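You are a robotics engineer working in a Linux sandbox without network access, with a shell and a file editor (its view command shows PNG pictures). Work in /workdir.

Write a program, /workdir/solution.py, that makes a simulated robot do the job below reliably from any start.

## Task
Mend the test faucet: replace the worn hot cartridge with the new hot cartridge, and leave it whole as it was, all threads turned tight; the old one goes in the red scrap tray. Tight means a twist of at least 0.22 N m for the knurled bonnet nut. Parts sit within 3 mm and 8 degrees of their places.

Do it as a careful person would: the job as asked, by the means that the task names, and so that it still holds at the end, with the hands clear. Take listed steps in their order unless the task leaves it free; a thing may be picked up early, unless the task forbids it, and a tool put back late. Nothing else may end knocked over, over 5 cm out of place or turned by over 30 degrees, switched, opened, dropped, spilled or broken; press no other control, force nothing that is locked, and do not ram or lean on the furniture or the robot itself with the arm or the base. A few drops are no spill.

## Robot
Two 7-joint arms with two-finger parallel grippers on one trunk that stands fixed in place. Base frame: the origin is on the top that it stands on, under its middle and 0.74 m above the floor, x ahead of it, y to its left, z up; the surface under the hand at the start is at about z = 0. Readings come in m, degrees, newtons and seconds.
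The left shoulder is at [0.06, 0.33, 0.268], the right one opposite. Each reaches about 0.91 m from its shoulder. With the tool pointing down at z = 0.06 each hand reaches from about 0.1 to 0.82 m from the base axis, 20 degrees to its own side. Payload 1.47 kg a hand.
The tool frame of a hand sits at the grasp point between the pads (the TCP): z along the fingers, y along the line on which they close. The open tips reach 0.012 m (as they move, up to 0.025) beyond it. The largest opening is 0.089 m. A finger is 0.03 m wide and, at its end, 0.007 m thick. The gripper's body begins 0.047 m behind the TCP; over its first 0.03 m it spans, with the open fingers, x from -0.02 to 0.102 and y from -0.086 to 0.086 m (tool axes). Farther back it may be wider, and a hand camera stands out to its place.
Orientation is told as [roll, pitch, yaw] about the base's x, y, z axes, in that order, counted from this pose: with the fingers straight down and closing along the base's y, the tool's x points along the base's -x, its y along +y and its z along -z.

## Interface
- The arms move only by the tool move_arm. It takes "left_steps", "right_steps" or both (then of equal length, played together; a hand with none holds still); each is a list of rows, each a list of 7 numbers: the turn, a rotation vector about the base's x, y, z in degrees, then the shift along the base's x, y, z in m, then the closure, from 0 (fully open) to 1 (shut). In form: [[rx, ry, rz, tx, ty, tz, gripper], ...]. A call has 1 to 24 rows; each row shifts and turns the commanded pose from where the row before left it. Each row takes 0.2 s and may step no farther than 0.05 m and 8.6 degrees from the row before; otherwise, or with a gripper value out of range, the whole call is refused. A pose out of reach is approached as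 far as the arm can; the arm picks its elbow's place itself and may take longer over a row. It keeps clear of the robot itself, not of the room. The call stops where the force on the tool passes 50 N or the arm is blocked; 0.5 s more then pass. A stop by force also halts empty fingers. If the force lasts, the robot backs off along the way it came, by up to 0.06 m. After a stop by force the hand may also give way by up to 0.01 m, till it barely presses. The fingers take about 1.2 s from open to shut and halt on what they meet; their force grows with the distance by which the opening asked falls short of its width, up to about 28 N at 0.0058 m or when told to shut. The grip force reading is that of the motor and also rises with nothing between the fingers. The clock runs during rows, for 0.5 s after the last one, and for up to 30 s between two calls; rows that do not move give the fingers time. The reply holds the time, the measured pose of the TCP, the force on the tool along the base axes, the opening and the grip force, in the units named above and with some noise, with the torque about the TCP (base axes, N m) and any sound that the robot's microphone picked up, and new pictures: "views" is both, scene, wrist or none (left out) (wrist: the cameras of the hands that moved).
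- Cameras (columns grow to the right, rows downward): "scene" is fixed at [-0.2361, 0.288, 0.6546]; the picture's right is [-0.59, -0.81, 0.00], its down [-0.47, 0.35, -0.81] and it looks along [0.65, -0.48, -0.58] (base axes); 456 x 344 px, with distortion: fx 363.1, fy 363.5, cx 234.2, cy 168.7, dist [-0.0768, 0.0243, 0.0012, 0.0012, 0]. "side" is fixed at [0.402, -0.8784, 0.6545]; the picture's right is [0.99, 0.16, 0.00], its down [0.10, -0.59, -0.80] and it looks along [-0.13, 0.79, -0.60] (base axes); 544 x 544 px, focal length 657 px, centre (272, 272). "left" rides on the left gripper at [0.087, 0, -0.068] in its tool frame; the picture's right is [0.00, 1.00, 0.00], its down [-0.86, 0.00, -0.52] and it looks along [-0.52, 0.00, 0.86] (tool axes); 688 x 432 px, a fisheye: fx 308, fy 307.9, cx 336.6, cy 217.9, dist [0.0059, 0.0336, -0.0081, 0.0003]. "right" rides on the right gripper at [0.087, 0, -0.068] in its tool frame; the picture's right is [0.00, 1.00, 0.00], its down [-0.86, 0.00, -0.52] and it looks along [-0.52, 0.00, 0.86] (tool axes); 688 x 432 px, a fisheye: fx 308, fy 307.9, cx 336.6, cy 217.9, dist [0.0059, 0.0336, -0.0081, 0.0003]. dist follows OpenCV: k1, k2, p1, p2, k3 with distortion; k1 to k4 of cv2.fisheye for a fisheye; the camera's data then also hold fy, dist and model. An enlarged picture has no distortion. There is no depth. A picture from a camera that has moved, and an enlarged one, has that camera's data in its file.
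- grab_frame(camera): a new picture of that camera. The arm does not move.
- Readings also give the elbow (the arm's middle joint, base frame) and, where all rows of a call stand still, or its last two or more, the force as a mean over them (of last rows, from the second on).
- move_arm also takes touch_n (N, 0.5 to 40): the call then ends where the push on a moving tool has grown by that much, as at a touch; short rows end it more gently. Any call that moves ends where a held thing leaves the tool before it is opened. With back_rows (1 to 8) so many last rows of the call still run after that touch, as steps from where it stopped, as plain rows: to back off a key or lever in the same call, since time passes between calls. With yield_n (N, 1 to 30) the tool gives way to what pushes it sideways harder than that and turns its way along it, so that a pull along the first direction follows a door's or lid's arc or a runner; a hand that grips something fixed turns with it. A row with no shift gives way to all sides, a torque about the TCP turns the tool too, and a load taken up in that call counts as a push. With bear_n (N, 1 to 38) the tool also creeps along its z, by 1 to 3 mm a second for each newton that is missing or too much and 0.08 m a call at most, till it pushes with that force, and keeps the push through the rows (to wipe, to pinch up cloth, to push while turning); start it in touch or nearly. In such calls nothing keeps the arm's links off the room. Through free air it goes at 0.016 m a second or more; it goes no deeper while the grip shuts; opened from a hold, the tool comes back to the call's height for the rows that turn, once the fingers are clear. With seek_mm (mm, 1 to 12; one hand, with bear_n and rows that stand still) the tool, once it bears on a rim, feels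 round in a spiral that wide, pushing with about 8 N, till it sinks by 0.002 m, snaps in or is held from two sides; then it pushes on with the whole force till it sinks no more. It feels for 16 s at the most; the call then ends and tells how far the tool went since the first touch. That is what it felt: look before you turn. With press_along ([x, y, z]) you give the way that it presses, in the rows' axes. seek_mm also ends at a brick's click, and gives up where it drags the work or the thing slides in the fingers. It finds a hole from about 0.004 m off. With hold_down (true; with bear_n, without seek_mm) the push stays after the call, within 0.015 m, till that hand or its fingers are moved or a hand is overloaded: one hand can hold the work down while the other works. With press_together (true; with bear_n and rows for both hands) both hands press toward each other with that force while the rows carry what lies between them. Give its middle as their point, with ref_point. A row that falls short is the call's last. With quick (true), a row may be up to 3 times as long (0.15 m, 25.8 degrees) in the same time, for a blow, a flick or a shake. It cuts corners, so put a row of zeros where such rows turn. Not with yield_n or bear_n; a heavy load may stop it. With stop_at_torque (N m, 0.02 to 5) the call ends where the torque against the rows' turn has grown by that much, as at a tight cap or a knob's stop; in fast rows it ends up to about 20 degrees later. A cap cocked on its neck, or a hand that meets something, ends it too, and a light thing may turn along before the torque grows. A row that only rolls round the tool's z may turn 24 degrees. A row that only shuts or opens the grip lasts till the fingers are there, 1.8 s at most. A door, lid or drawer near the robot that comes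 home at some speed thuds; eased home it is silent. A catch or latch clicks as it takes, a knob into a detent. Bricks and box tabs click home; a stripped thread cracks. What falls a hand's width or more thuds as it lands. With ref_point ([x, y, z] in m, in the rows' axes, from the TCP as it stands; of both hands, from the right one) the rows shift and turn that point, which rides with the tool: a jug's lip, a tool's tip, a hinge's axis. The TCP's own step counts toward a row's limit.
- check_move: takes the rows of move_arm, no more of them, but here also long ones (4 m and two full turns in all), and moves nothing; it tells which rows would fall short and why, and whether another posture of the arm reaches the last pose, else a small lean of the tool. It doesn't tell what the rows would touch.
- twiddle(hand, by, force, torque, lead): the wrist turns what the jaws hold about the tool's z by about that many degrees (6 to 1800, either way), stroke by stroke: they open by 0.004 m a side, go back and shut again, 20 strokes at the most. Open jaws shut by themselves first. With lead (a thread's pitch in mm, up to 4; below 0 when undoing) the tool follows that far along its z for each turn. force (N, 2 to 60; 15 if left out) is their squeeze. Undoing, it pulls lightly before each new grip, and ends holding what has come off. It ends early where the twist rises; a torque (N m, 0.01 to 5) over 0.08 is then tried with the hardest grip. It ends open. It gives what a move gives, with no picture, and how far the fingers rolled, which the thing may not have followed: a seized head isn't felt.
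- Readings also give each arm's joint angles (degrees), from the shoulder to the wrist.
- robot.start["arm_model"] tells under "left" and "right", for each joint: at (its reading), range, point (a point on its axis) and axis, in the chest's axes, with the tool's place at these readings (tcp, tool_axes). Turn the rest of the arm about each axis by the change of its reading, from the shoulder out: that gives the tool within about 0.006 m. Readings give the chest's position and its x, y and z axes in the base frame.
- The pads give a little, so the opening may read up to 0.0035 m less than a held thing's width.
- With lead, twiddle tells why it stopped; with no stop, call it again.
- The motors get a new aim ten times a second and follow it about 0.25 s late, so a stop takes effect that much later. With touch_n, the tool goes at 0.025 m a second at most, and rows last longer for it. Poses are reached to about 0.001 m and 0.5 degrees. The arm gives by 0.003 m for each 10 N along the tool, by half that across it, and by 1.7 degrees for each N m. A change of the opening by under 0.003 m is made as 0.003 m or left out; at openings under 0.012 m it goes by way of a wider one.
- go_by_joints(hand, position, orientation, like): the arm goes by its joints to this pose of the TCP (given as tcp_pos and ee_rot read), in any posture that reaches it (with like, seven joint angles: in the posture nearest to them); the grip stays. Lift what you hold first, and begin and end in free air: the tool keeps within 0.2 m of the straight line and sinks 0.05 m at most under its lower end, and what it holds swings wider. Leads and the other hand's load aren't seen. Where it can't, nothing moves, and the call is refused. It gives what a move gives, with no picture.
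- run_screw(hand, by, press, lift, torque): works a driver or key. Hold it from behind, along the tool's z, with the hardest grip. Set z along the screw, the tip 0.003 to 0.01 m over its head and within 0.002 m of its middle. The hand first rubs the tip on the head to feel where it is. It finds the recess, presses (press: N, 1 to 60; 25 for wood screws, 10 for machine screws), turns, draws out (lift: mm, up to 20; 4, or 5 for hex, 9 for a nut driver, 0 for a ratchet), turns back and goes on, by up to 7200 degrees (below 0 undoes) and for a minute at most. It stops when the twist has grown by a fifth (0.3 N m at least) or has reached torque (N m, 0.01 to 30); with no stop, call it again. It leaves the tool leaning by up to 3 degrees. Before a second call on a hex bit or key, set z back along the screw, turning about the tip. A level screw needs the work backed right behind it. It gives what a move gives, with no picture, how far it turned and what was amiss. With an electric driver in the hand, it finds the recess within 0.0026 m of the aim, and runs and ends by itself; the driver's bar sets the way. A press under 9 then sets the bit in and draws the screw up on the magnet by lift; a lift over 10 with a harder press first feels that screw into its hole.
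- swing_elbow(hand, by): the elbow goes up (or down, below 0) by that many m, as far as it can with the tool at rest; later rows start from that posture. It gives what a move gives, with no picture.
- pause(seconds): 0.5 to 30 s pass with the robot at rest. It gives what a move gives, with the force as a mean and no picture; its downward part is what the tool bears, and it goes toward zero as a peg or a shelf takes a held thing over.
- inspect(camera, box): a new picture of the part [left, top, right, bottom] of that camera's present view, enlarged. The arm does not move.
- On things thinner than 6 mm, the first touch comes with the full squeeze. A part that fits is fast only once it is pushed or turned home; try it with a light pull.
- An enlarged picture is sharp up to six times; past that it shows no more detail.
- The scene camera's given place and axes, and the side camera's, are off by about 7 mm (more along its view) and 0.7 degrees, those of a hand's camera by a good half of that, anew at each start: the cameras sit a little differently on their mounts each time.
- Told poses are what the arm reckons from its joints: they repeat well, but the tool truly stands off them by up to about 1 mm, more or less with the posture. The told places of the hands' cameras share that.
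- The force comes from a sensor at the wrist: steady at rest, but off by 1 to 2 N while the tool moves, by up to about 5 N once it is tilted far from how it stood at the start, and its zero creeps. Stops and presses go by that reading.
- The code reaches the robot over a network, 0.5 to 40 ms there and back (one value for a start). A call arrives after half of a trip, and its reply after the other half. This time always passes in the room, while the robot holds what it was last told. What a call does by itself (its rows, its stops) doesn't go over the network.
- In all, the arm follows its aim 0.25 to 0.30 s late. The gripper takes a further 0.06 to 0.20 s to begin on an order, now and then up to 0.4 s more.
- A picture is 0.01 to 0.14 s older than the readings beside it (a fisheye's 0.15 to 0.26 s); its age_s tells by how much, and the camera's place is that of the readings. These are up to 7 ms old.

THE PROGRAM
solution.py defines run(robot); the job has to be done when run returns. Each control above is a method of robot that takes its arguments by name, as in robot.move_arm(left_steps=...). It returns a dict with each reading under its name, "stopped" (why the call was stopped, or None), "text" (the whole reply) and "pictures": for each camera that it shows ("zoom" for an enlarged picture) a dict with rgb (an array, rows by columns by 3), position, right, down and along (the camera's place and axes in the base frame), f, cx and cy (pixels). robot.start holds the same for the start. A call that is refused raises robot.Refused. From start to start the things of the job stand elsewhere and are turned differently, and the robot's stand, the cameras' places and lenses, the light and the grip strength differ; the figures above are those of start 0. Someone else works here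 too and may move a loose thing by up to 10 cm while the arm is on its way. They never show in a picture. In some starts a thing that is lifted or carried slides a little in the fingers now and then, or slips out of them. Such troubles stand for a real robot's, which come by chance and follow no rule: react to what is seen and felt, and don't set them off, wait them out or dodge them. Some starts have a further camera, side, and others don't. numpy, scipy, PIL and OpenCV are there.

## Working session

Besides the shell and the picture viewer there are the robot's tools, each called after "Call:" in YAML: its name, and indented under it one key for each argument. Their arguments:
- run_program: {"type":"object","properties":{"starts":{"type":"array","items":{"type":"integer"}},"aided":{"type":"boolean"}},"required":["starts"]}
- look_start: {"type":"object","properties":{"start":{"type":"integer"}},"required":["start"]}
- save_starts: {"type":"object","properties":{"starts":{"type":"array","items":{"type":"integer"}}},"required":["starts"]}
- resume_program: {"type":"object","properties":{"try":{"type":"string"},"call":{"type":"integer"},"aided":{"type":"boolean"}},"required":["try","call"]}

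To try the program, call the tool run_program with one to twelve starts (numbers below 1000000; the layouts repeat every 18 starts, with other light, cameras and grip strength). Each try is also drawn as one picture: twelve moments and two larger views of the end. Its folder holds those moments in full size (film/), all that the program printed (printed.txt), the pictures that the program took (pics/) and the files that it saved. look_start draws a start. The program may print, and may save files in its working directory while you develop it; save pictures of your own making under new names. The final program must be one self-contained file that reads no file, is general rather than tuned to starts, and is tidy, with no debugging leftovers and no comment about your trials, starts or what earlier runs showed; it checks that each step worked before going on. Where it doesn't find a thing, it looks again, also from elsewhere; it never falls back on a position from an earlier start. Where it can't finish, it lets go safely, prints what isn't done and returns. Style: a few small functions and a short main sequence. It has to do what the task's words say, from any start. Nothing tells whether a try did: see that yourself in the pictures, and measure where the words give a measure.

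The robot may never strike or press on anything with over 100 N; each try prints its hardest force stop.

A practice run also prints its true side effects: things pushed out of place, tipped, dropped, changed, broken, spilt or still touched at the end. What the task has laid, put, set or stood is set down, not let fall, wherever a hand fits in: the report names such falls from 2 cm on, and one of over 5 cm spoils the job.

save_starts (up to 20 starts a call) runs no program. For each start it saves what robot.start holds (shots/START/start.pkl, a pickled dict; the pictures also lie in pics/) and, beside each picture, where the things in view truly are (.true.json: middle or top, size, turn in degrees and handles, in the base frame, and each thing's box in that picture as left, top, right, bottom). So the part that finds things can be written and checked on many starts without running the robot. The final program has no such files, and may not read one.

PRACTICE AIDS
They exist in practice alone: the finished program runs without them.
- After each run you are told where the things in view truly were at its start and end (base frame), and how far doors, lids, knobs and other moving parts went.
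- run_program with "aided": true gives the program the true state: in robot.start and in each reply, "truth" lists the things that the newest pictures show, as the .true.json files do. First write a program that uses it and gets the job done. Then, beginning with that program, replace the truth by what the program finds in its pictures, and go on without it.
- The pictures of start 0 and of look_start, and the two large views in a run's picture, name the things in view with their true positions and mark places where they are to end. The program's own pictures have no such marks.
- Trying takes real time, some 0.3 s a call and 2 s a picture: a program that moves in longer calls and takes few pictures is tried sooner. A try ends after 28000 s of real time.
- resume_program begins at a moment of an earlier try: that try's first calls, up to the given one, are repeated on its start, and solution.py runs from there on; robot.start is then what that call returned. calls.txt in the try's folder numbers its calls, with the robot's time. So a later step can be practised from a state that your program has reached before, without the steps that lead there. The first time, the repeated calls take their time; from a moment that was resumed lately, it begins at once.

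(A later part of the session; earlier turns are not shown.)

```bash
cd /workdir; cat dev/c_job.py
```

```text
# ---------------------------------------------------------------- finding things

RESTS = np.concatenate([[UP, -UP], heading(np.arange(0, 360, 10)),
                        *[unit(heading(np.arange(0, 360, 20)) + way) for way in (UP, -UP)]])
STEM_TOP = 0.09
SURE, FAIR, POOR = 0.3, 0.22, 0.18


class Part:
    """A part of the valve, and where it was last known to be: its middle, its axis and its own x axis (mark).

    Seat is its underside's height on the valve. The pads take it across its girth, pinch over its underside, the tips
    keeping low over that; or in a rough grip of another width, to get it out of a corner.
    Balks are the yaws of grips that failed.
    """

    def __init__(self, name, shape, seat, girth, pinch, low):
        self.name, self.shape, self.seat, self.girth, self.pinch, self.low = name, shape, seat, girth, pinch, low
        self.middle, self.axis, self.mark, self.width, self.balks = None, UP, heading(0), girth, []
        self.lost = self.fitted = self.rough = False

    def rod(self):
        half = self.axis * max(0, self.shape.height / 2 - self.shape.radius)
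        return self.middle - half, self.middle + half, self.shape.radius + SKIN

    def balk(self, yaw):
        self.lost, self.balks = True, self.balks + [yaw]


class Scout:
    """Finds the faucet and what stands round it, sends the spare arm aside, and keeps track of the parts."""

    def __init__(self, robot):
        self.robot, self.room, self.outlooks, self.doubted = robot, Room(), None, []
        arms = [Arm(robot, side, self.room) for side in ("left", "right")]
        self.spot_faucet(arms)
        self.arm, spare = sorted(arms, key=lambda arm: length(arm.base - self.room.faucet.world(BOARD[0])))
        self.eye = Eye(self.arm)
        self.stow(spare)
        self.first_views = self.survey()
        self.measure_room(self.first_views)

    def spot_faucet(self, arms):
        views = [View(picture) for picture in self.robot.start["pictures"].values()]
        for turn, arm in itertools.product((0, 90, 90, -270), arms):
            if self.guess_faucet(views):
                return
            arm.route([(0, [pose([*arm.aim[:2], 0.42], arm.aim[3] + turn)])])
            views = [Eye(arm).wide(), View(self.robot.grab_frame(camera="scene")["pictures"]["scene"])]
        raise Trouble("the faucet does not show")

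    def guess_faucet(self, views):
        guesses = [guess for view in views for guess in faucet_guesses(view)]
        merit, faucet = max(guesses, key=lambda guess: guess[0], default=(0, None))
        say('faucet merit %.2f' % merit, faucet and (faucet.origin, faucet.yaw))  #DEV
        if merit > 0.2:
            self.room.faucet = faucet
        return merit > 0.2

    def stow(self, arm):
        side = np.sign(arm.base[1])
        arm.route([(30 * k, [pose(arm.base + 0.26 * heading(side * way) + 0.42 * UP, yaw)])
                   for k, way in enumerate((20, 0, -15)) for yaw in range(0, 360, 30)])
        tcp, axes, points, _ = arm.chain(arm.joints)
        bones = [*points[[1, 3, 5, 6]], tcp - 0.03 * axes[:, 2]]
        self.room.rods.update({f"spare arm {k}": (a, b, 0.06) for k, (a, b) in enumerate(zip(bones, bones[1:]))})

    def survey(self):
        """Four views from high over the hot valve, from the same poses each time."""
        arm, above, views = self.arm, self.room.faucet.origin + 0.33 * UP, []
        inward = bearing(arm.base - above)
        turns = np.copysign(1, wrap(arm.aim[3] - inward)) * np.array([135, 45, -45, -135])
        self.outlooks = self.outlooks or [
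            [(abs(off), [pose(above, inward + turn + off)]) for off in (0, -20, 20, -40, 40)] for turn in turns]
        arm.jaws(OPEN)
        for options in self.outlooks:
            options[:] = [(0, arm.travel(options))]
            views.append(self.eye.wide())
        return views

    def elsewhere(self):
        """Pairs of views from other places round the faucet."""
        for u, v in itertools.product((0.35, 0.1, -0.15), (-0.2, 0.0)):
            with contextlib.suppress(Trouble):
                yield self.look_twice(self.room.faucet.world([u, v, 0]), (0.3,), self.eye.wide)

    def look_twice(self, spot, distances, look, views=()):
        """Adds two views of the spot along free rays that lie well apart, each from one of these distances."""
        stands = grid(distances, range(0, 360, 20), (0, -20, -35, 20))
        poses = np.array([backed(pose(spot, yaw, tilt), far) for far, yaw, tilt in stands])
        rays = unit(poses[:, :3] + tool_axes(poses) @ CAMERA - spot)
        on_rays = spot + np.multiply.outer(np.arange(0.02, 0.2, 0.01), rays)
        gaps = self.room.distance(on_rays, self.room.stacked(spot)).min(0)
        costs = 200 * stands[:, 0] + np.abs(stands[:, 2]) + 8000 * np.maximum(0, 0.015 - gaps)
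        for _ in range(2):
            alike = sum(rays @ unit(view.eye - spot) > 0.91 for view in views)
            self.arm.travel(list(zip(costs + 300 * alike, poses[:, None])))
            views = [*views, look()]
        return views

    def measure_room(self, views):
        room = self.room
        self.guess_faucet(views)
        self.eye.mount, room.faucet = calibrate(views, room.faucet)
        room.rods["valve"] = (room.faucet.origin, room.faucet.origin + 0.048 * UP, 0.018)
        room.leaflet = find_leaflet(views, room.faucet)
        self.locate_tray(views)
        points = room.faucet.world(grid(np.arange(-0.36, 0.56, 0.005), np.arange(-0.36, 0.16, 0.005), [0]))
        things = cKDTree(points[clutter(views, points) > 0.12])
        spots = room.faucet.world(grid(np.arange(-0.3, 0.5, 0.01), np.arange(-0.3, 0.1, 0.01), [0]))
        self.bare = spots[things.query(spots)[0] > 0.04]
        say('room', room.faucet.origin, room.faucet.yaw, 'leaflet', room.faucet.local(room.leaflet.origin), 'tray', room.faucet.local(room.tray.origin), 'bare', len(self.bare))  #DEV

    def locate_tray(self, views):
        for views in itertools.chain([views], self.elsewhere()):
            tray = find_tray(views)
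            if tray:
                self.room.tray = tray
                return
        raise Trouble("the scrap tray does not show")

    def check_tray(self):
        """Looks down at the tray, in case it has been moved."""
        stands = grid([0.2, 0.26], range(0, 360, 30), [0, -20, 20])
        self.arm.travel([(500 * high + abs(tilt), [backed(pose(self.room.tray.origin, yaw, tilt), high)])
                         for high, yaw, tilt in stands])
        self.locate_tray([self.eye.wide()])

    def shun(self, point):
        """Gives up a place for setting things down."""
        self.bare = self.bare[length((self.bare - point)[:, :2]) > 0.03]

    def seat(self, part):
        return self.room.faucet.origin + UP * (part.seat + part.shape.height / 2)

    def on_valve(self, part):
        return length((part.middle - self.seat(part))[:2]) < 0.006 and part.middle[2] > 0.03

    def resting(self, part, spot, reach, pitch, axes):
        """Places (middles, axes) that the part may have come to rest at near the spot, those on the valve too."""
        spots = spot * [1, 1, 0] + grid(*[np.arange(-reach, reach + 1e-6, pitch)] * 2, [0])
        spots = spots[length(spots - self.room.faucet.origin) > 0.015]
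        spots[:, 2] = self.room.perch(spots)
        places = [(spots + UP * part.shape.rise(axis), np.tile(axis, (len(spots), 1))) for axis in axes]
        if length((spot - self.room.faucet.origin)[:2]) < reach + 0.01:
            stack = self.seat(part) + np.outer(np.arange(0, STEM_TOP - part.seat + 0.001, pitch), UP)
            places += [(stack, np.tile(axis, (len(stack), 1))) for axis in axes[:2]]
        return [np.concatenate(arrays) for arrays in zip(*places)]

    def note(self, part, views, middle, axis, score):
        """Takes a fit as the part's place, if it is good enough."""
        part.lost = score < FAIR
        truth_line(self, part, middle, axis, score)  #DEV
        if not part.lost:
            if part.balks and length(middle - part.middle) > 0.02:
                part.balks = []
            part.middle, part.axis, part.mark = middle, axis, part.shape.spin(views, middle, axis, part.mark)
            self.room.rods[part.name] = part.rod()
        return not part.lost

    def sight(self, part):
        """From where the hand is, measures the part; true if it is about where it should be."""
        views = [self.eye.close(part.middle)]
        if self.on_valve(part):
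            places, moves = self.resting(part, self.seat(part), 0, 0.001, [part.axis]), np.diag([0.3, 0.3, 1])
        else:
            offsets = np.arange(-0.012, 0.0121, 0.0015)
            places, moves = (part.middle + grid(offsets, offsets, [0]), part.axis), np.eye(3)[:2]
        return self.note(part, views, *part.shape.search(views, *places, 0.0015, moves))

    def examine(self, part, spot):
        """The part's best fit near a spot, however it lies, from two to four sides: views, middle, axis and score."""
        views, middle = [], spot
        while len(views) < 4:
            spot = middle * [1, 1, 0] + UP * (0.02 + self.room.perch(middle))
            views = self.look_twice(spot, (0.11, 0.15, 0.2), lambda: self.eye.close(spot, 0.06), views)
            places = self.resting(part, spot, 0.024, 0.003, RESTS)
            middle, axis, _ = part.shape.search(views, *places, 0.003, np.eye(3), loose=True)
            scores = part.shape.scores(views, middle[None], axis, 0.0003, WARY)[:, 0]
            say('   scores', scores.round(2)); truth_line(self, part, middle, axis, np.median(scores), 'TRY')  #DEV
            if scores.min() > SURE or scores.max() < POOR:
                break
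        if abs(axis[2]) > 0.99:
            axis, rest = UP * np.sign(axis[2]), self.room.perch(middle) + part.shape.rise(UP)
            middle[2] = rest if abs(middle[2] - rest) < 0.005 else middle[2]
        taken = "valve" not in self.room.stacked(middle) and self.room.distance(middle, ("board", "tray")) < -0.007
        doubt = 0.03 * (0.2 < abs(axis[2]) < 0.99) + 0.03 * sum(length(middle - place) < 0.01 for place in self.doubted)
        return views, middle, axis, 0 if taken else np.median(scores) - doubt

    def likely(self, part, views, before=None):
        """Spots worth a close look: where the table differs from the views before, or a thing has the part's shape."""
        us, vs = np.arange(-0.4, 0.6, 0.002), np.arange(-0.4, 0.36, 0.002)
        points = self.room.faucet.world(grid(us, vs, [0]))
        points[:, 2] = self.room.floor(points)
        free = (self.room.distance(points + 0.012 * UP, ("board", "tray")) > 0.005) & (points[:, 0] > -0.06)
        spots = []
        if before:
            changed = np.float32(change(before, views, points + 0.012 * UP) * free)
            changed = cv2.GaussianBlur(changed.reshape(len(us), len(vs)), (0, 0), 5).ravel()
            spots = sorted(points[peaks(points, changed - 0.12, 0.04, 12)], key=lambda spot: length(spot - part.middle))
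            say('changed', [(self.room.faucet.local(points[i]).round(3).tolist(), round(float(changed[i]), 2)) for i in peaks(points, changed - 0.05, 0.04, 8)])  #DEV
        points = points[free & (points[:, 2] == 0) & (clutter(views, points) > 0.08)]
        scores = np.sort(part.shape.scores(views, points + UP * part.shape.rise(UP), UP, 0.001), 0)[-2:].mean(0)
        say('shaped', [(self.room.faucet.local(points[i]).round(3).tolist(), round(float(scores[i]), 2)) for i in peaks(points, scores, 0.03, 4)])  #DEV
        return spots + list(points[peaks(points, scores, 0.03, 4)])

    def places_to_look(self, part):
        if part.middle is None:
            yield from self.likely(part, self.first_views)
        else:
            yield part.middle
            with contextlib.suppress(Trouble):
                yield from self.likely(part, self.look_twice(part.middle * [1, 1, 0], (0.25,), self.eye.wide))[:1]
            with contextlib.suppress(Trouble):
                yield from self.likely(part, self.survey(), self.first_views)
            yield from [self.seat(part), *(a for a, _, _ in self.room.standing())]

    def best_fit(self, part, spots):
        """Examines the spots until one surely holds the part; failing that, goes by the best of them."""
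        best = [], part.middle, part.axis, 0
        for spot in spots:
            with contextlib.suppress(Trouble):
                best = max(best, self.examine(part, spot), key=lambda fit: fit[3])
            if best[3] > SURE:
                return best
        self.doubted += [best[1]] * int(best[3] >= FAIR)
        return best

    def find(self, part):
        self.room.rods.pop(part.name, None)
        farther = (self.likely(part, views)[:2] for views in self.elsewhere())
        for spots in itertools.chain([self.places_to_look(part)], farther):
            if self.note(part, *self.best_fit(part, spots)):
                return
        raise Trouble(f"the {part.name} is nowhere to be seen")


# ---------------------------------------------------------------- handling the parts

TILTS = (-35, 50)
STROKE = np.array([0, 0, 0.0005, 120, 0])
THREAD = 0.0045
TIGHT = 0.38
PLAY = 0.015
PUSH = 0.05
PUSHING_HANDS = [(0, 0), (0, -30), (180, 0), (180, 30), (180, 50), *itertools.product((90, 270), (0, -30, 30, 50))]


def righting_tilt(axis):
    """The hand's tilt that sets upright what has this axis in the tool frame; what is held endwise counts as lying."""
    return np.degrees(np.arctan2(axis[0], -axis[2])) if abs(axis[1]) < 0.7 else 90.0


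def drawn_off(p):
    """The pose from which the hand comes in to this one, and to which it leaves."""
    return backed(shifted(p, 0.015 * UP), 0.06 + 0.0005 * abs(p[4]))


class Fitter:
    """Takes the parts from place to place with one hand.

    Of the held part, in_hand has the middle, axis and mark in the tool frame, and tilt the hand's tilt as it took it.
    """

    def __init__(self, robot):
        self.scout = Scout(robot)
        self.arm, self.room = self.scout.arm, self.scout.room
        self.held, self.in_hand, self.tilt = None, None, 0.0
        self.knob = Part("knob", KNOB, 0.077, 0.0455, 0.0145, 0.002)
        self.sleeve = Part("trim sleeve", SLEEVE, 0.03, 0.045, 0.02, 0.006)
        self.nut = Part("bonnet nut", NUT, 0.042, 0.038, 0.0085, 0.002)
        self.worn = Part("worn cartridge", CARTRIDGE, 0.034, 0.012, 0.038, 0.025)
        self.new = Part("new cartridge", CARTRIDGE, 0.034, 0.012, 0.038, 0.025)
        for part in (self.knob, self.sleeve, self.nut, self.worn):
            part.middle, part.mark = self.scout.seat(part), self.room.faucet.axes[0]
            self.room.rods[part.name] = part.rod()

    def bring(self, part, place, arrived):
        """Works on until the part is seen to have arrived, taking it up again from wherever a mishap leaves it."""
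        for attempt in range(24):
            self.arm.whim = np.clip(25 * (attempt - 1), 0, 100)
            if part.lost:
                self.scout.find(part)
< truncated lines 286-353 >
...)

    def reach_for(self, part, slant):
        """Brings the open fingers round the part, after a last look at it."""
        arm, middle, mark, part.rough = self.arm, part.middle, part.mark, slant is not None
        part.width = part.girth
        if part.rough:
            part.width = 2 * part.shape.rise(part.axis, heading(bearing(part.axis) + slant + 90))
        arm.jaws(part.width + (0.01 if part.rough else PLAY))
        stops = arm.travel(list(self.grips(part, slant or 0)), self.under(part))
        if not self.scout.sight(part) and not part.balks:
            part.balk(stops[0][3])
            raise Trouble("it is not where it was")
        part.lost = False
        turned = wrap(bearing(part.mark) - bearing(mark)) * (part is self.knob and part.axis[2] > 0.97)
        if length((part.middle - middle)[:2]) > 0.004 or abs(turned) > 8:
            raise Trouble("it has been moved")
        above, near, grip = stops[:3] + pose(part.middle - middle, turned)
        arm.move(above)
        if arm.move(near, touch_n=6) or arm.move(grip, 0.004, touch_n=6) and arm.pose[2] - grip[2] > 0.004:
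            part.balk(grip[3])
            raise Trouble("the fingers met something on their way down")

    def pushes(self, part):
        """The ways to push the part with the shut fingertips, as options for travel; best toward open ground."""
        rise = part.shape.rise(part.axis)
        for way in range(0, 360, 15):
            track = part.middle + np.outer([0, PUSH / 3, PUSH], heading(way))
            gaps = np.minimum(*(self.room.distance(track + UP * height, self.under(part)) for height in (0, 0.09)))
            cost = 20000 * max(0, gaps[0] - gaps[1]) + 4000 * max(0, 0.08 - gaps[2])
            cost += 1000 * max(0, 0.25 - length(track[2] - self.arm.base))
            for (turn, tilt), low in itertools.product(PUSHING_HANDS, (0.004 - rise, rise - 0.01)):
                behind = part.shape.rise(part.axis, heading(way)) + (0.011 if turn % 180 else 0.016)
                tip = pose(part.middle + UP * low - (behind + 0.003) * heading(way), way + turn, tilt)
                start = kept_over(backed(tip, tip_reach(0)), tip[2], 0)
                yield cost + abs(tilt) + 500 * low, [drawn_off(start), start, shifted(start, track[2] - track[0])]

    def push_clear(self, part):
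        """Pushes a part that the fingers cannot get round to where there is more room."""
        arm = self.arm
        part.lost, part.balks = True, []
        arm.jaws(0)
        _, start, end = arm.travel(list(self.pushes(part)), self.under(part))
        if not arm.move(start, 0.01, touch_n=6):
            arm.move(end, 0.01, touch_n=8)
            part.middle = part.middle + (arm.aim - start)[:3]
            arm.move(arm.aim + 0.15 * (start - end))
        arm.move(drawn_off(arm.aim))

    def pick(self, part, slant=None):
        self.reach_for(part, slant)
        arm, grip, on_valve = self.arm, self.arm.aim, self.scout.on_valve(part)
        self.grip(part)
        self.in_hand = np.array([part.middle - arm.pose[:3], part.axis, part.mark]) @ arm.axes
        self.in_hand[0, 1] *= on_valve
        if on_valve and part is self.nut:
            self.unscrew(part, grip)
        self.held, self.tilt, part.fitted, part.balks = part, grip[4], False, []
        self.room.rods.pop(part.name, None)
        self.scout.shun(part.middle)
        arm.load = np.array([[*self.in_hand[0], max(part.shape.radius, part.shape.height / 2)]])
        arm.rise(0.01, 0.0025)
        arm.move(shifted(arm.aim, UP * (STEM_TOP + 0.02 - part.seat)) if on_valve else drawn_off(grip), 0.01)

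    def grip(self, part):
        self.arm.jaws(0)
        if part.rough and self.arm.width > 0.005:
            part.width = self.arm.width
        if abs(self.arm.width - part.width) > 0.004:
            part.balk(self.arm.aim[3])
            raise Trouble("the fingers did not close on it")

    def unscrew(self, nut, grip):
        """Undoes the nut stroke by stroke, until it follows a light pull."""
        arm = self.arm
        for _ in range(16):
            arm.move(grip + STROKE, turn=20)
            grip, nut.middle = shifted(grip, STROKE[:3]), nut.middle + STROKE[:3]
            if nut.middle[2] - self.scout.seat(nut)[2] > 0.003:
                arm.rise(0.003, 0.0015)
                arm.stay(3)
                if arm.force[2] > -3:
                    return
                arm.rise(-0.003)
            arm.jaws(nut.width + 0.01)
            arm.move(grip, turn=20)
            self.grip(nut)
        raise Trouble("it does not come off its thread")

    # ------------------------------------------------------------ setting down

    def carrying(self, middle, yaw, tilt):
        """The hand's pose that has the held part's middle at this point."""
        hand = pose(middle, yaw, tilt)
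        return shifted(hand, -tool_axes(hand) @ self.in_hand[0])

    def let_go(self, part):
        if self.held:
            part.middle, part.axis, part.mark = self.in_hand @ self.arm.axes.T + [self.arm.pose[:3], 0 * UP, 0 * UP]
        self.held, self.arm.load = None, np.zeros((0, 4))
        self.arm.jaws(part.width + PLAY)

    def set_down(self, part, spots, tilts, skip=()):
        """Stands or lays the held part on the best of the spots; spots and tilts come with their costs."""
        arm, options = self.arm, []
        for (far, spot), (odd, tilt), yaw in itertools.product(spots, tilts, range(0, 360, 30)):
            axis = tool_axes(pose(spot, yaw, tilt)) @ self.in_hand[1]
            down = kept_over(self.carrying(spot + UP * part.shape.rise(axis), yaw, tilt), spot[2] + 0.002, arm.width)
            again = pose(spot + 0.035 * UP, bearing(axis) + 180, -30)
            regripped = abs(axis[2]) < 0.7 and not skip
            awkward = arm.strain(again) + 300 * (arm.clearance(again[None])[0] < 0.015) if regripped else 0
            options.append((far + odd + awkward, [shifted(drawn_off(down), 0.04 * UP), drawn_off(down), down]))
        _, above, down = arm.travel(options, skip, part.width + PLAY)
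        arm.move(above)
        if arm.move(shifted(down, 0.009 * UP), touch_n=4) or not arm.rise(-0.02, 0.002, touch_n=3):
            raise Trouble("it did not come down where it should")
        self.let_go(part)
        part.lost = True
        arm.move(drawn_off(arm.aim))
        if part.axis[2] > 0.997:
            part.axis, part.middle[2] = UP, self.room.floor(part.middle) + part.shape.rise(UP)
            self.scout.sight(part)

    def park(self, part):
        """Sets the part down on the bare table: upright, or on its side if it has to be turned over in two goes."""
        arm, room, spots = self.arm, self.room, self.scout.bare
        own, other = length(spots - arm.base), length(spots - arm.base * [1, -1, 1])
        gaps = room.distance(spots + 0.02 * UP)
        cramps = [0.27 - own, own - 0.62, 0.24 - other, 6 * (0.21 - other), 0.16 - spots[:, 0], 3 * (0.07 - gaps)]
        costs = 300 * length(spots - room.faucet.origin) + 1000 * np.maximum(0, cramps).sum(0)
        fit = (gaps > 0.05) & (own > 0.2) & (spots[:, 0] > 0.05)
        upright = righting_tilt(self.in_hand[1])
        wanted = upright if abs(upright - np.clip(upright, *TILTS)) < 22 else upright - np.copysign(90, upright)
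        best = self.tilt if part.rough else np.clip(wanted, *TILTS)
        tilts = [(0, best)] + [(60, 0.9 * best), (400, wrap(upright, 90))] * int(abs(best) > 31)
        self.set_down(part, [(costs[i], spots[i]) for i in peaks(spots, fit * (1000 - costs), 0.04, 25)], tilts)

    def parked(self, part):
        return part.axis[2] > 0.97 and self.room.distance(part.middle, [part.name]) > 0.04

    def scrap(self, part):
        """Sets the part down in the tray; off its middle or aslant only if something is in the hand's way."""
        spots, rest = grid([0, -0.025, 0.025], [0, -0.012, 0.012], [0.004]), wrap(righting_tilt(self.in_hand[1]), 90)
        tilts = [(6 * abs(lean), rest + lean) for lean in (0, -12, 12, -25, 25, -40, 40)]
        self.scout.check_tray()
        self.set_down(part, zip(3000 * length(spots), self.room.tray.world(spots)), tilts, ["tray"])
        self.scout.check_tray()

    def scrapped(self, part):
        return self.room.in_tray(part.middle) and part.middle[2] < 0.04

    # ------------------------------------------------------------ fitting

    def gauge(self, part):
        """Measures where the part sits in the fingers, in case it has slid."""
        arm = self.arm
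        view = self.scout.eye.close(arm.pose[:3] + arm.axes @ self.in_hand[0])
        view.window = lambda points: np.abs((points - arm.pose[:3]) @ arm.axes[:, 1]) < 0.45 * part.width
        slides = grid(np.arange(-0.008, 0.0081, 0.001), [0], np.arange(-0.01, 0.0101, 0.001))
        places = arm.pose[:3] + (self.in_hand[0] + slides) @ arm.axes.T
        middle, _, score = part.shape.search([view], places, arm.axes @ self.in_hand[1], 0.001, np.eye(3))
        truth_line(self.scout, part, middle, UP, score); say('GAUGE', (1000 * self.in_hand[0]).round(1), (1000 * (middle - arm.pose[:3]) @ arm.axes).round(1))  #DEV
        if score > 0.2:
            self.in_hand[0] = (middle - arm.pose[:3]) @ arm.axes

    def put_on(self, part):
        arm, seat, faucet = self.arm, self.scout.seat(part), self.room.faucet
        tilt = righting_tilt(self.in_hand[1])
        if abs(tilt) > 5:
            return self.park(part)
        own = faucet.yaw - bearing(tool_axes(pose(seat, 0, tilt)) @ self.in_hand[2])
        lift, options = UP * (STEM_TOP + 0.03 - part.seat), []
        for turn in np.arange(0, 360, part.shape.period):
            home = self.carrying(seat, own + turn, tilt)
            stops = [shifted(home, lift), home] + [home - STROKE] * int(part is self.nut)
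            awry = abs(wrap((home + stops[-1])[3] / 2 - faucet.yaw))
            options.append((0.3 * awry + 40 * (turn > 0 and part is not self.nut), stops))
        yaw = arm.travel(options, self.room.stacked(seat) + ["board"])[0][3]
        self.gauge(part)
        try:
            self.slide_on(part, self.carrying(seat, yaw, tilt))
        except Trouble:
            if abs(arm.width - part.width) > 0.004:
                raise
            arm.move(shifted(self.carrying(seat, yaw, tilt), lift), 0.005)
            return self.park(part)
        self.let_go(part)
        if part is self.nut:
            self.tighten(part, yaw)
        arm.rise(0.06)
        if part is self.knob:
            self.press_home(part)
        arm.move(self.approach(part, yaw)[0])
        self.scout.sight(part)
        part.fitted = True

    def slide_on(self, part, home):
        """Lowers the held part to its seat, feeling for the way in wherever it catches."""
        arm = self.arm
        first = 0.06 if part.shape is CARTRIDGE else STEM_TOP
        short = 0.003 + THREAD * (part is self.nut)
        arm.move(shifted(home, UP * (first + 0.006 - part.seat)), 0.01)
        for _ in range(5):
            arm.rise(home[2] - 0.004 - arm.aim[2], 0.003, touch_n=4)
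            gap = arm.pose[2] - home[2]
            say('GAP', part.name, round(gap, 4), (1000 * (arm.pose - home)[:2]).round(1))  #DEV
            if gap < short:
                return
            if part.shape is CARTRIDGE and gap < 0.008:
                arm.play(through([arm.aim + [0, 0, 0, turn, 0] for turn in (0, 12, -12, 0)], turn=2)[1:], bear_n=4)
            else:
                arm.stay(4, bear_n=6, seek_mm=3)
        raise Trouble("it does not slide on")

    def tighten(self, nut, yaw):
        """Runs the nut down stroke by stroke, and once it resists turns it on by degrees until the twist is enough."""
        arm, twists = self.arm, [0]
        for stroke in range(14):
            nut.middle, nut.axis = self.scout.seat(nut) + UP * max(0, THREAD - stroke * STROKE[2]), UP
            grip = self.approach(nut, yaw)[-1]
            arm.move(grip, turn=20)
            zero = arm.torque[2]
            self.grip(nut)
            while wrap(yaw - arm.aim[3] - STROKE[3] / 2) < STROKE[3] / 2 - 1:
                if twists[-1] < 0.1 and not arm.move(grip - STROKE, turn=10, stop_at_torque=0.15):
                    break
                arm.move(arm.aim - [0, 0, 0, 2, 0])
                twists.append(arm.torque[2] - zero)
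                say('TWIST', round(twists[-1], 3))  #DEV
                if np.mean(twists[-2:]) > TIGHT:
                    return arm.jaws(nut.width + PLAY)
            arm.jaws(nut.width + 0.01)
        raise Trouble("it does not get tight")

    def press_home(self, knob):
        """Presses on the knob with the shut fingertips until it snaps."""
        arm = self.arm
        arm.jaws(0)
        top = self.scout.seat(knob) + UP * (KNOB.height / 2 + tip_reach(0))
        arm.move(pose(top + 0.012 * UP, arm.aim[3]), 0.01)
        arm.rise(-0.016, 0.002, touch_n=4)
        arm.heard.clear()
        for _ in range(14):
            if "snap" in str(arm.heard) or arm.force[2] > 38:
                break
            arm.rise(-0.0015)
        arm.rise(0.03)
        arm.jaws(knob.width + PLAY)
        if "snap" not in str(arm.heard):
            raise Trouble("it did not snap home")

    def seated(self, part):
        """Whether the part is down on its seat and, if it is the knob, has its flutes in line with the faucet."""
        down = self.scout.on_valve(part) and part.middle[2] - self.scout.seat(part)[2] < 0.003
        awry = part is self.knob and abs(wrap(bearing(part.mark) - self.room.faucet.yaw, KNOB.period)) > 6
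        return part.fitted and down and not awry

    def withdraw(self):
        """Sets down whatever is still held, and lifts the hand clear."""
        with contextlib.suppress(Trouble, self.arm.robot.Refused):
            if self.held:
                self.park(self.held)
        with contextlib.suppress(Trouble, self.arm.robot.Refused):
            if self.held:
                self.arm.rise(-self.arm.aim[2], 0.005, touch_n=3)
                self.let_go(self.held)
            self.arm.rise(max(0.01, 0.25 - self.arm.aim[2]))


def run(robot):
    try:
        fitter = Fitter(robot)
        fitter.scout.find(fitter.new)
    except (Trouble, robot.Refused) as trouble:
        return print(f"Nothing is done: {trouble}.")
    covers = [fitter.knob, fitter.sleeve, fitter.nut]
    steps = [(f"take off the {part.name}", part, fitter.park, fitter.parked) for part in covers]
    steps += [("scrap the worn cartridge", fitter.worn, fitter.scrap, fitter.scrapped)]
    steps += [(f"fit the {part.name}", part, fitter.put_on, fitter.seated) for part in [fitter.new, *covers[::-1]]]
    try:
        while steps:
            say('STEP', steps[0][0])  #DEV
            fitter.bring(*steps[0][1:])
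            steps.pop(0)
        print("The faucet is mended.")
    except (Trouble, robot.Refused) as trouble:
        say(traceback.format_exc())  #DEV
        print(f"Stopped, as {trouble}. Not done: {', '.join(step[0] for step in steps)}.")
    fitter.withdraw()
```

View /workdir/runs/030_start303/film.png

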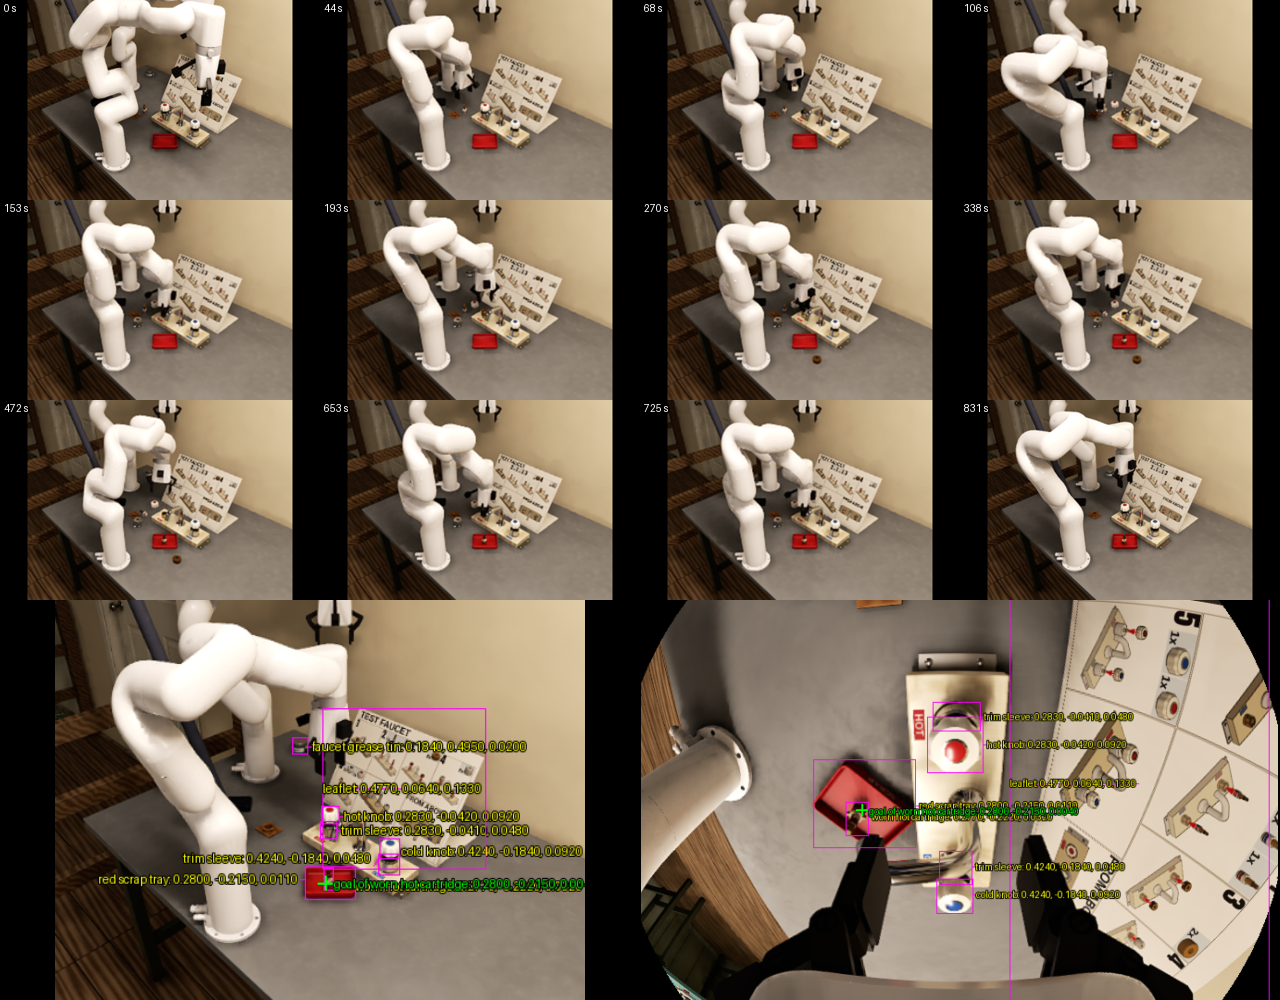

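```bash
cd /workdir; sed -n 283,356p dev/c_job.py; wc -l runs/030_start303/calls.txt; head -c 3000 runs/030_start303/calls.txt; ls runs/030_start303/pics | wc -l
```

```text
            self.arm.whim = np.clip(25 * (attempt - 1), 0, 100)
            if part.lost:
                self.scout.find(part)
            if not self.held and arrived(part):
                return
            try:
                (self.take if not self.held else self.park if part.rough else place)(part)
            except Trouble as trouble:
                print(f"With the {part.name}: {trouble}.")
                say('TROUBLE', part.name, trouble)  #DEV
                self.recover(part)
        raise Trouble(f"the {part.name} would not go to its place")

    def recover(self, part):
        """Frees the hand after a mishap, with the part if it is still held."""
        arm = self.arm
        self.scout.shun(arm.pose[:3])
        with contextlib.suppress(Trouble):
            arm.stay(3)
        if self.held and abs(arm.width - part.width) > 0.004:
            self.let_go(part)
            part.lost = True
        elif not self.held and arm.closure == 1:
            self.let_go(part)
        with contextlib.suppress(Trouble):
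            arm.rise(max(0.01, 0.16 - arm.aim[2]), touch_n=15)
            if self.held:
                self.gauge(part)

    # ------------------------------------------------------------ taking

    def approach(self, part, yaw, tilt=0, aside=0):
        """The poses that lead to the grip on the part, the grip last."""
        along = 0 if part.rough else max(part.pinch, part.low + 0.019 * length(part.axis[:2])) - part.shape.height / 2
        lowest = part.middle[2] - part.shape.rise(part.axis) + (part.low if part.axis[2] > 0.9 else 0.002)
        pads = pose(part.middle + along * part.axis + aside * heading(yaw), yaw, tilt)
        grip = kept_over(backed(pads, 0.013), lowest, part.width)
        return [drawn_off(grip), shifted(grip, 0.015 * UP), grip]

    def grips(self, part, slant):
        """The ways to take the part, as options for travel; best are those from which it can be set upright."""
        on_valve, level = self.scout.on_valve(part), abs(part.axis[2]) > 0.97
        fine = 45 if part is self.knob and not part.rough else 15
        first, step = (bearing(part.mark), fine) if level else (bearing(part.axis) + slant, 180)
        tilts = [0] if on_valve else [0, -10, -20, -30, 10, 20, 30, 45, *[-42, 60] * part.rough]
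        spacing = 0.01 if part.shape is CARTRIDGE and slant != 90 else 0.006
        asides = np.array([0, -1, 1, -2, 2]) * spacing if part.rough else [0]
        for yaw, tilt, aside in itertools.product(first + np.arange(0, 360, step), tilts, asides):
            stops = self.approach(part, yaw, tilt, aside)
            stops += [stops[-1] + STROKE] * int(on_valve and part is self.nut)
            upright = 0 if part.rough else righting_tilt(part.axis @ tool_axes(stops[-1]))
            awry = abs(wrap((yaw + stops[-1][3]) / 2 - bearing(part.mark), 180 if part.shape is CARTRIDGE else 360))
            cost = 0.3 * awry + abs(tilt) + 2000 * abs(aside)
            cost += 200 * (abs(upright) > 5) + 5 * abs(upright - np.clip(upright, *TILTS))
            yield cost + 150 * sum(abs(wrap(yaw - balk, 180)) < 40 for balk in part.balks), stops

    def under(self, part):
        """The names of the part and of what it is on or in, which the fingers may come close to."""
        room, middle = self.room, part.middle
        bases = ["tray"] * int(room.in_tray(middle)) + ["board"] * int(room.on_board(middle))
        return [part.name, *room.stacked(middle), *bases]

    def take(self, part):
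        """Picks the part up by its proper grip or a rough one at some slant to its axis; failing that, pushes it."""
        if self.scout.on_valve(part):
            return self.pick(part)
        slants = [None, None, 0] if abs(part.axis[2]) > 0.97 else [None, 0, 90, 25, -25, 55, -55]
        for slant in slants[len(part.balks):]:
            with contextlib.suppress(NoWay):
                return self.pick(part, slant)
        self.push_clear(part)

    def reach_for(self, part, slant):
        """Brings the open fingers round the part, after a last look at it."""
562 runs/030_start303/calls.txt
1 1.1 s check_move
2 5.7 s move_arm
3 6.7 s move_arm
4 7.8 s swing_elbow
5 7.8 s check_move
6 13.2 s move_arm
7 18.5 s move_arm
8 19.5 s move_arm
9 19.5 s grab_frame
10 19.5 s check_move
11 22.1 s move_arm
12 23.1 s move_arm
13 23.1 s grab_frame
14 23.1 s check_move
15 26.3 s move_arm
16 27.2 s move_arm
17 27.2 s grab_frame
18 27.2 s check_move
19 29.8 s move_arm
20 30.8 s move_arm
21 30.8 s grab_frame
22 38.1 s swing_elbow
23 38.3 s check_move
24 41.8 s move_arm
25 42.8 s move_arm
26 42.8 s inspect
27 43.7 s swing_elbow
28 43.8 s check_move
29 46.0 s move_arm
30 46.9 s move_arm
31 46.9 s inspect
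32 50.2 s move_arm
33 51.0 s swing_elbow
34 51.1 s check_move
35 55.0 s move_arm
36 56.0 s move_arm
37 56.0 s inspect
38 57.0 s move_arm
39 59.9 s move_arm
40 61.3 s move_arm
41 62.9 s move_arm
42 64.2 s move_arm
43 65.6 s move_arm
44 65.9 s check_move
45 68.1 s move_arm
46 69.0 s move_arm
47 72.2 s move_arm
48 74.1 s move_arm
49 75.5 s move_arm
50 76.8 s move_arm
51 77.8 s move_arm
52 77.8 s inspect
53 79.0 s move_arm
54 79.0 s check_move
55 81.4 s move_arm
56 82.4 s move_arm
57 82.4 s inspect
58 83.4 s move_arm
59 86.4 s move_arm
60 87.8 s move_arm
61 89.3 s move_arm
62 90.7 s move_arm
63 92.8 s move_arm
64 93.2 s check_move
65 95.1 s move_arm
66 96.1 s move_arm
67 99.5 s move_arm
68 100.7 s move_arm
69 106.0 s move_arm
70 106.9 s move_arm
71 106.9 s inspect
72 107.5 s check_move
73 108.7 s move_arm
74 109.7 s move_arm
75 112.8 s move_arm
76 113.9 s move_arm
77 115.3 s move_arm
78 116.6 s move_arm
79 117.6 s move_arm
80 117.6 s inspect
81 119.0 s move_arm
82 119.1 s check_move
83 123.3 s move_arm
84 124.2 s move_arm
85 124.2 s inspect
86 125.2 s move_arm
87 128.2 s move_arm
88 129.5 s move_arm
89 131.1 s move_arm
90 132.9 s move_arm
91 134.4 s move_arm
92 136.2 s move_arm
93 137.8 s move_arm
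94 139.5 s move_arm
95 141.3 s move_arm
96 143.2 s move_arm
97 144.5 s move_arm
98 146.3 s move_arm
99 148.1 s move_arm
100 149.8 s move_arm
101 151.4 s move_arm
102 153.3 s move_arm
103 154.2 s move_arm
104 155.4 s move_arm
105 156.2 s move_arm
106 157.8 s move_arm
107 159.5 s move_arm
108 161.1 s move_arm
109 162.8 s move_arm
110 163.8 s move_arm
111 165.0 s move_arm
112 165.7 s move_arm
113 167.5 s move_arm
114 169.3 s move_arm
115 170.8 s move_arm
116 172.6 s move_arm
117 173.6 s move_arm
118 174.7 s move_arm
119 176.1 s move_arm
120 176.9 s move_arm
121 178.1 s move_arm
122 179.2 s move_arm
123 180.1 s move_arm
124 180.2 s inspect
125 180.7 s check_move
126 181.6 s move_arm
127 182.8 s move_arm
128 184.8 s move_arm
129 188.2 s move_arm
130 188.3 s check_move
131 190.7 s move_arm
132 191.7 s move_arm
133 191.7 s inspect
134 192.5 s swing_elbow
135 192.7 s check_move
136 195.6 s move_arm
137 196.6 s move_arm
138 196.6 s inspect
139 199.4 s move_arm
140 200.5 s swing_elbow
141 200.6 s check_move
142 201.9 s move_arm
143 202.9 s move_arm
144 202.9 s inspect
145 203.9 s move_arm
146 206.8 s move_arm
147 208.2 s move_arm
148 209.6 s move_arm
149 211.3 s move_arm
150146
```

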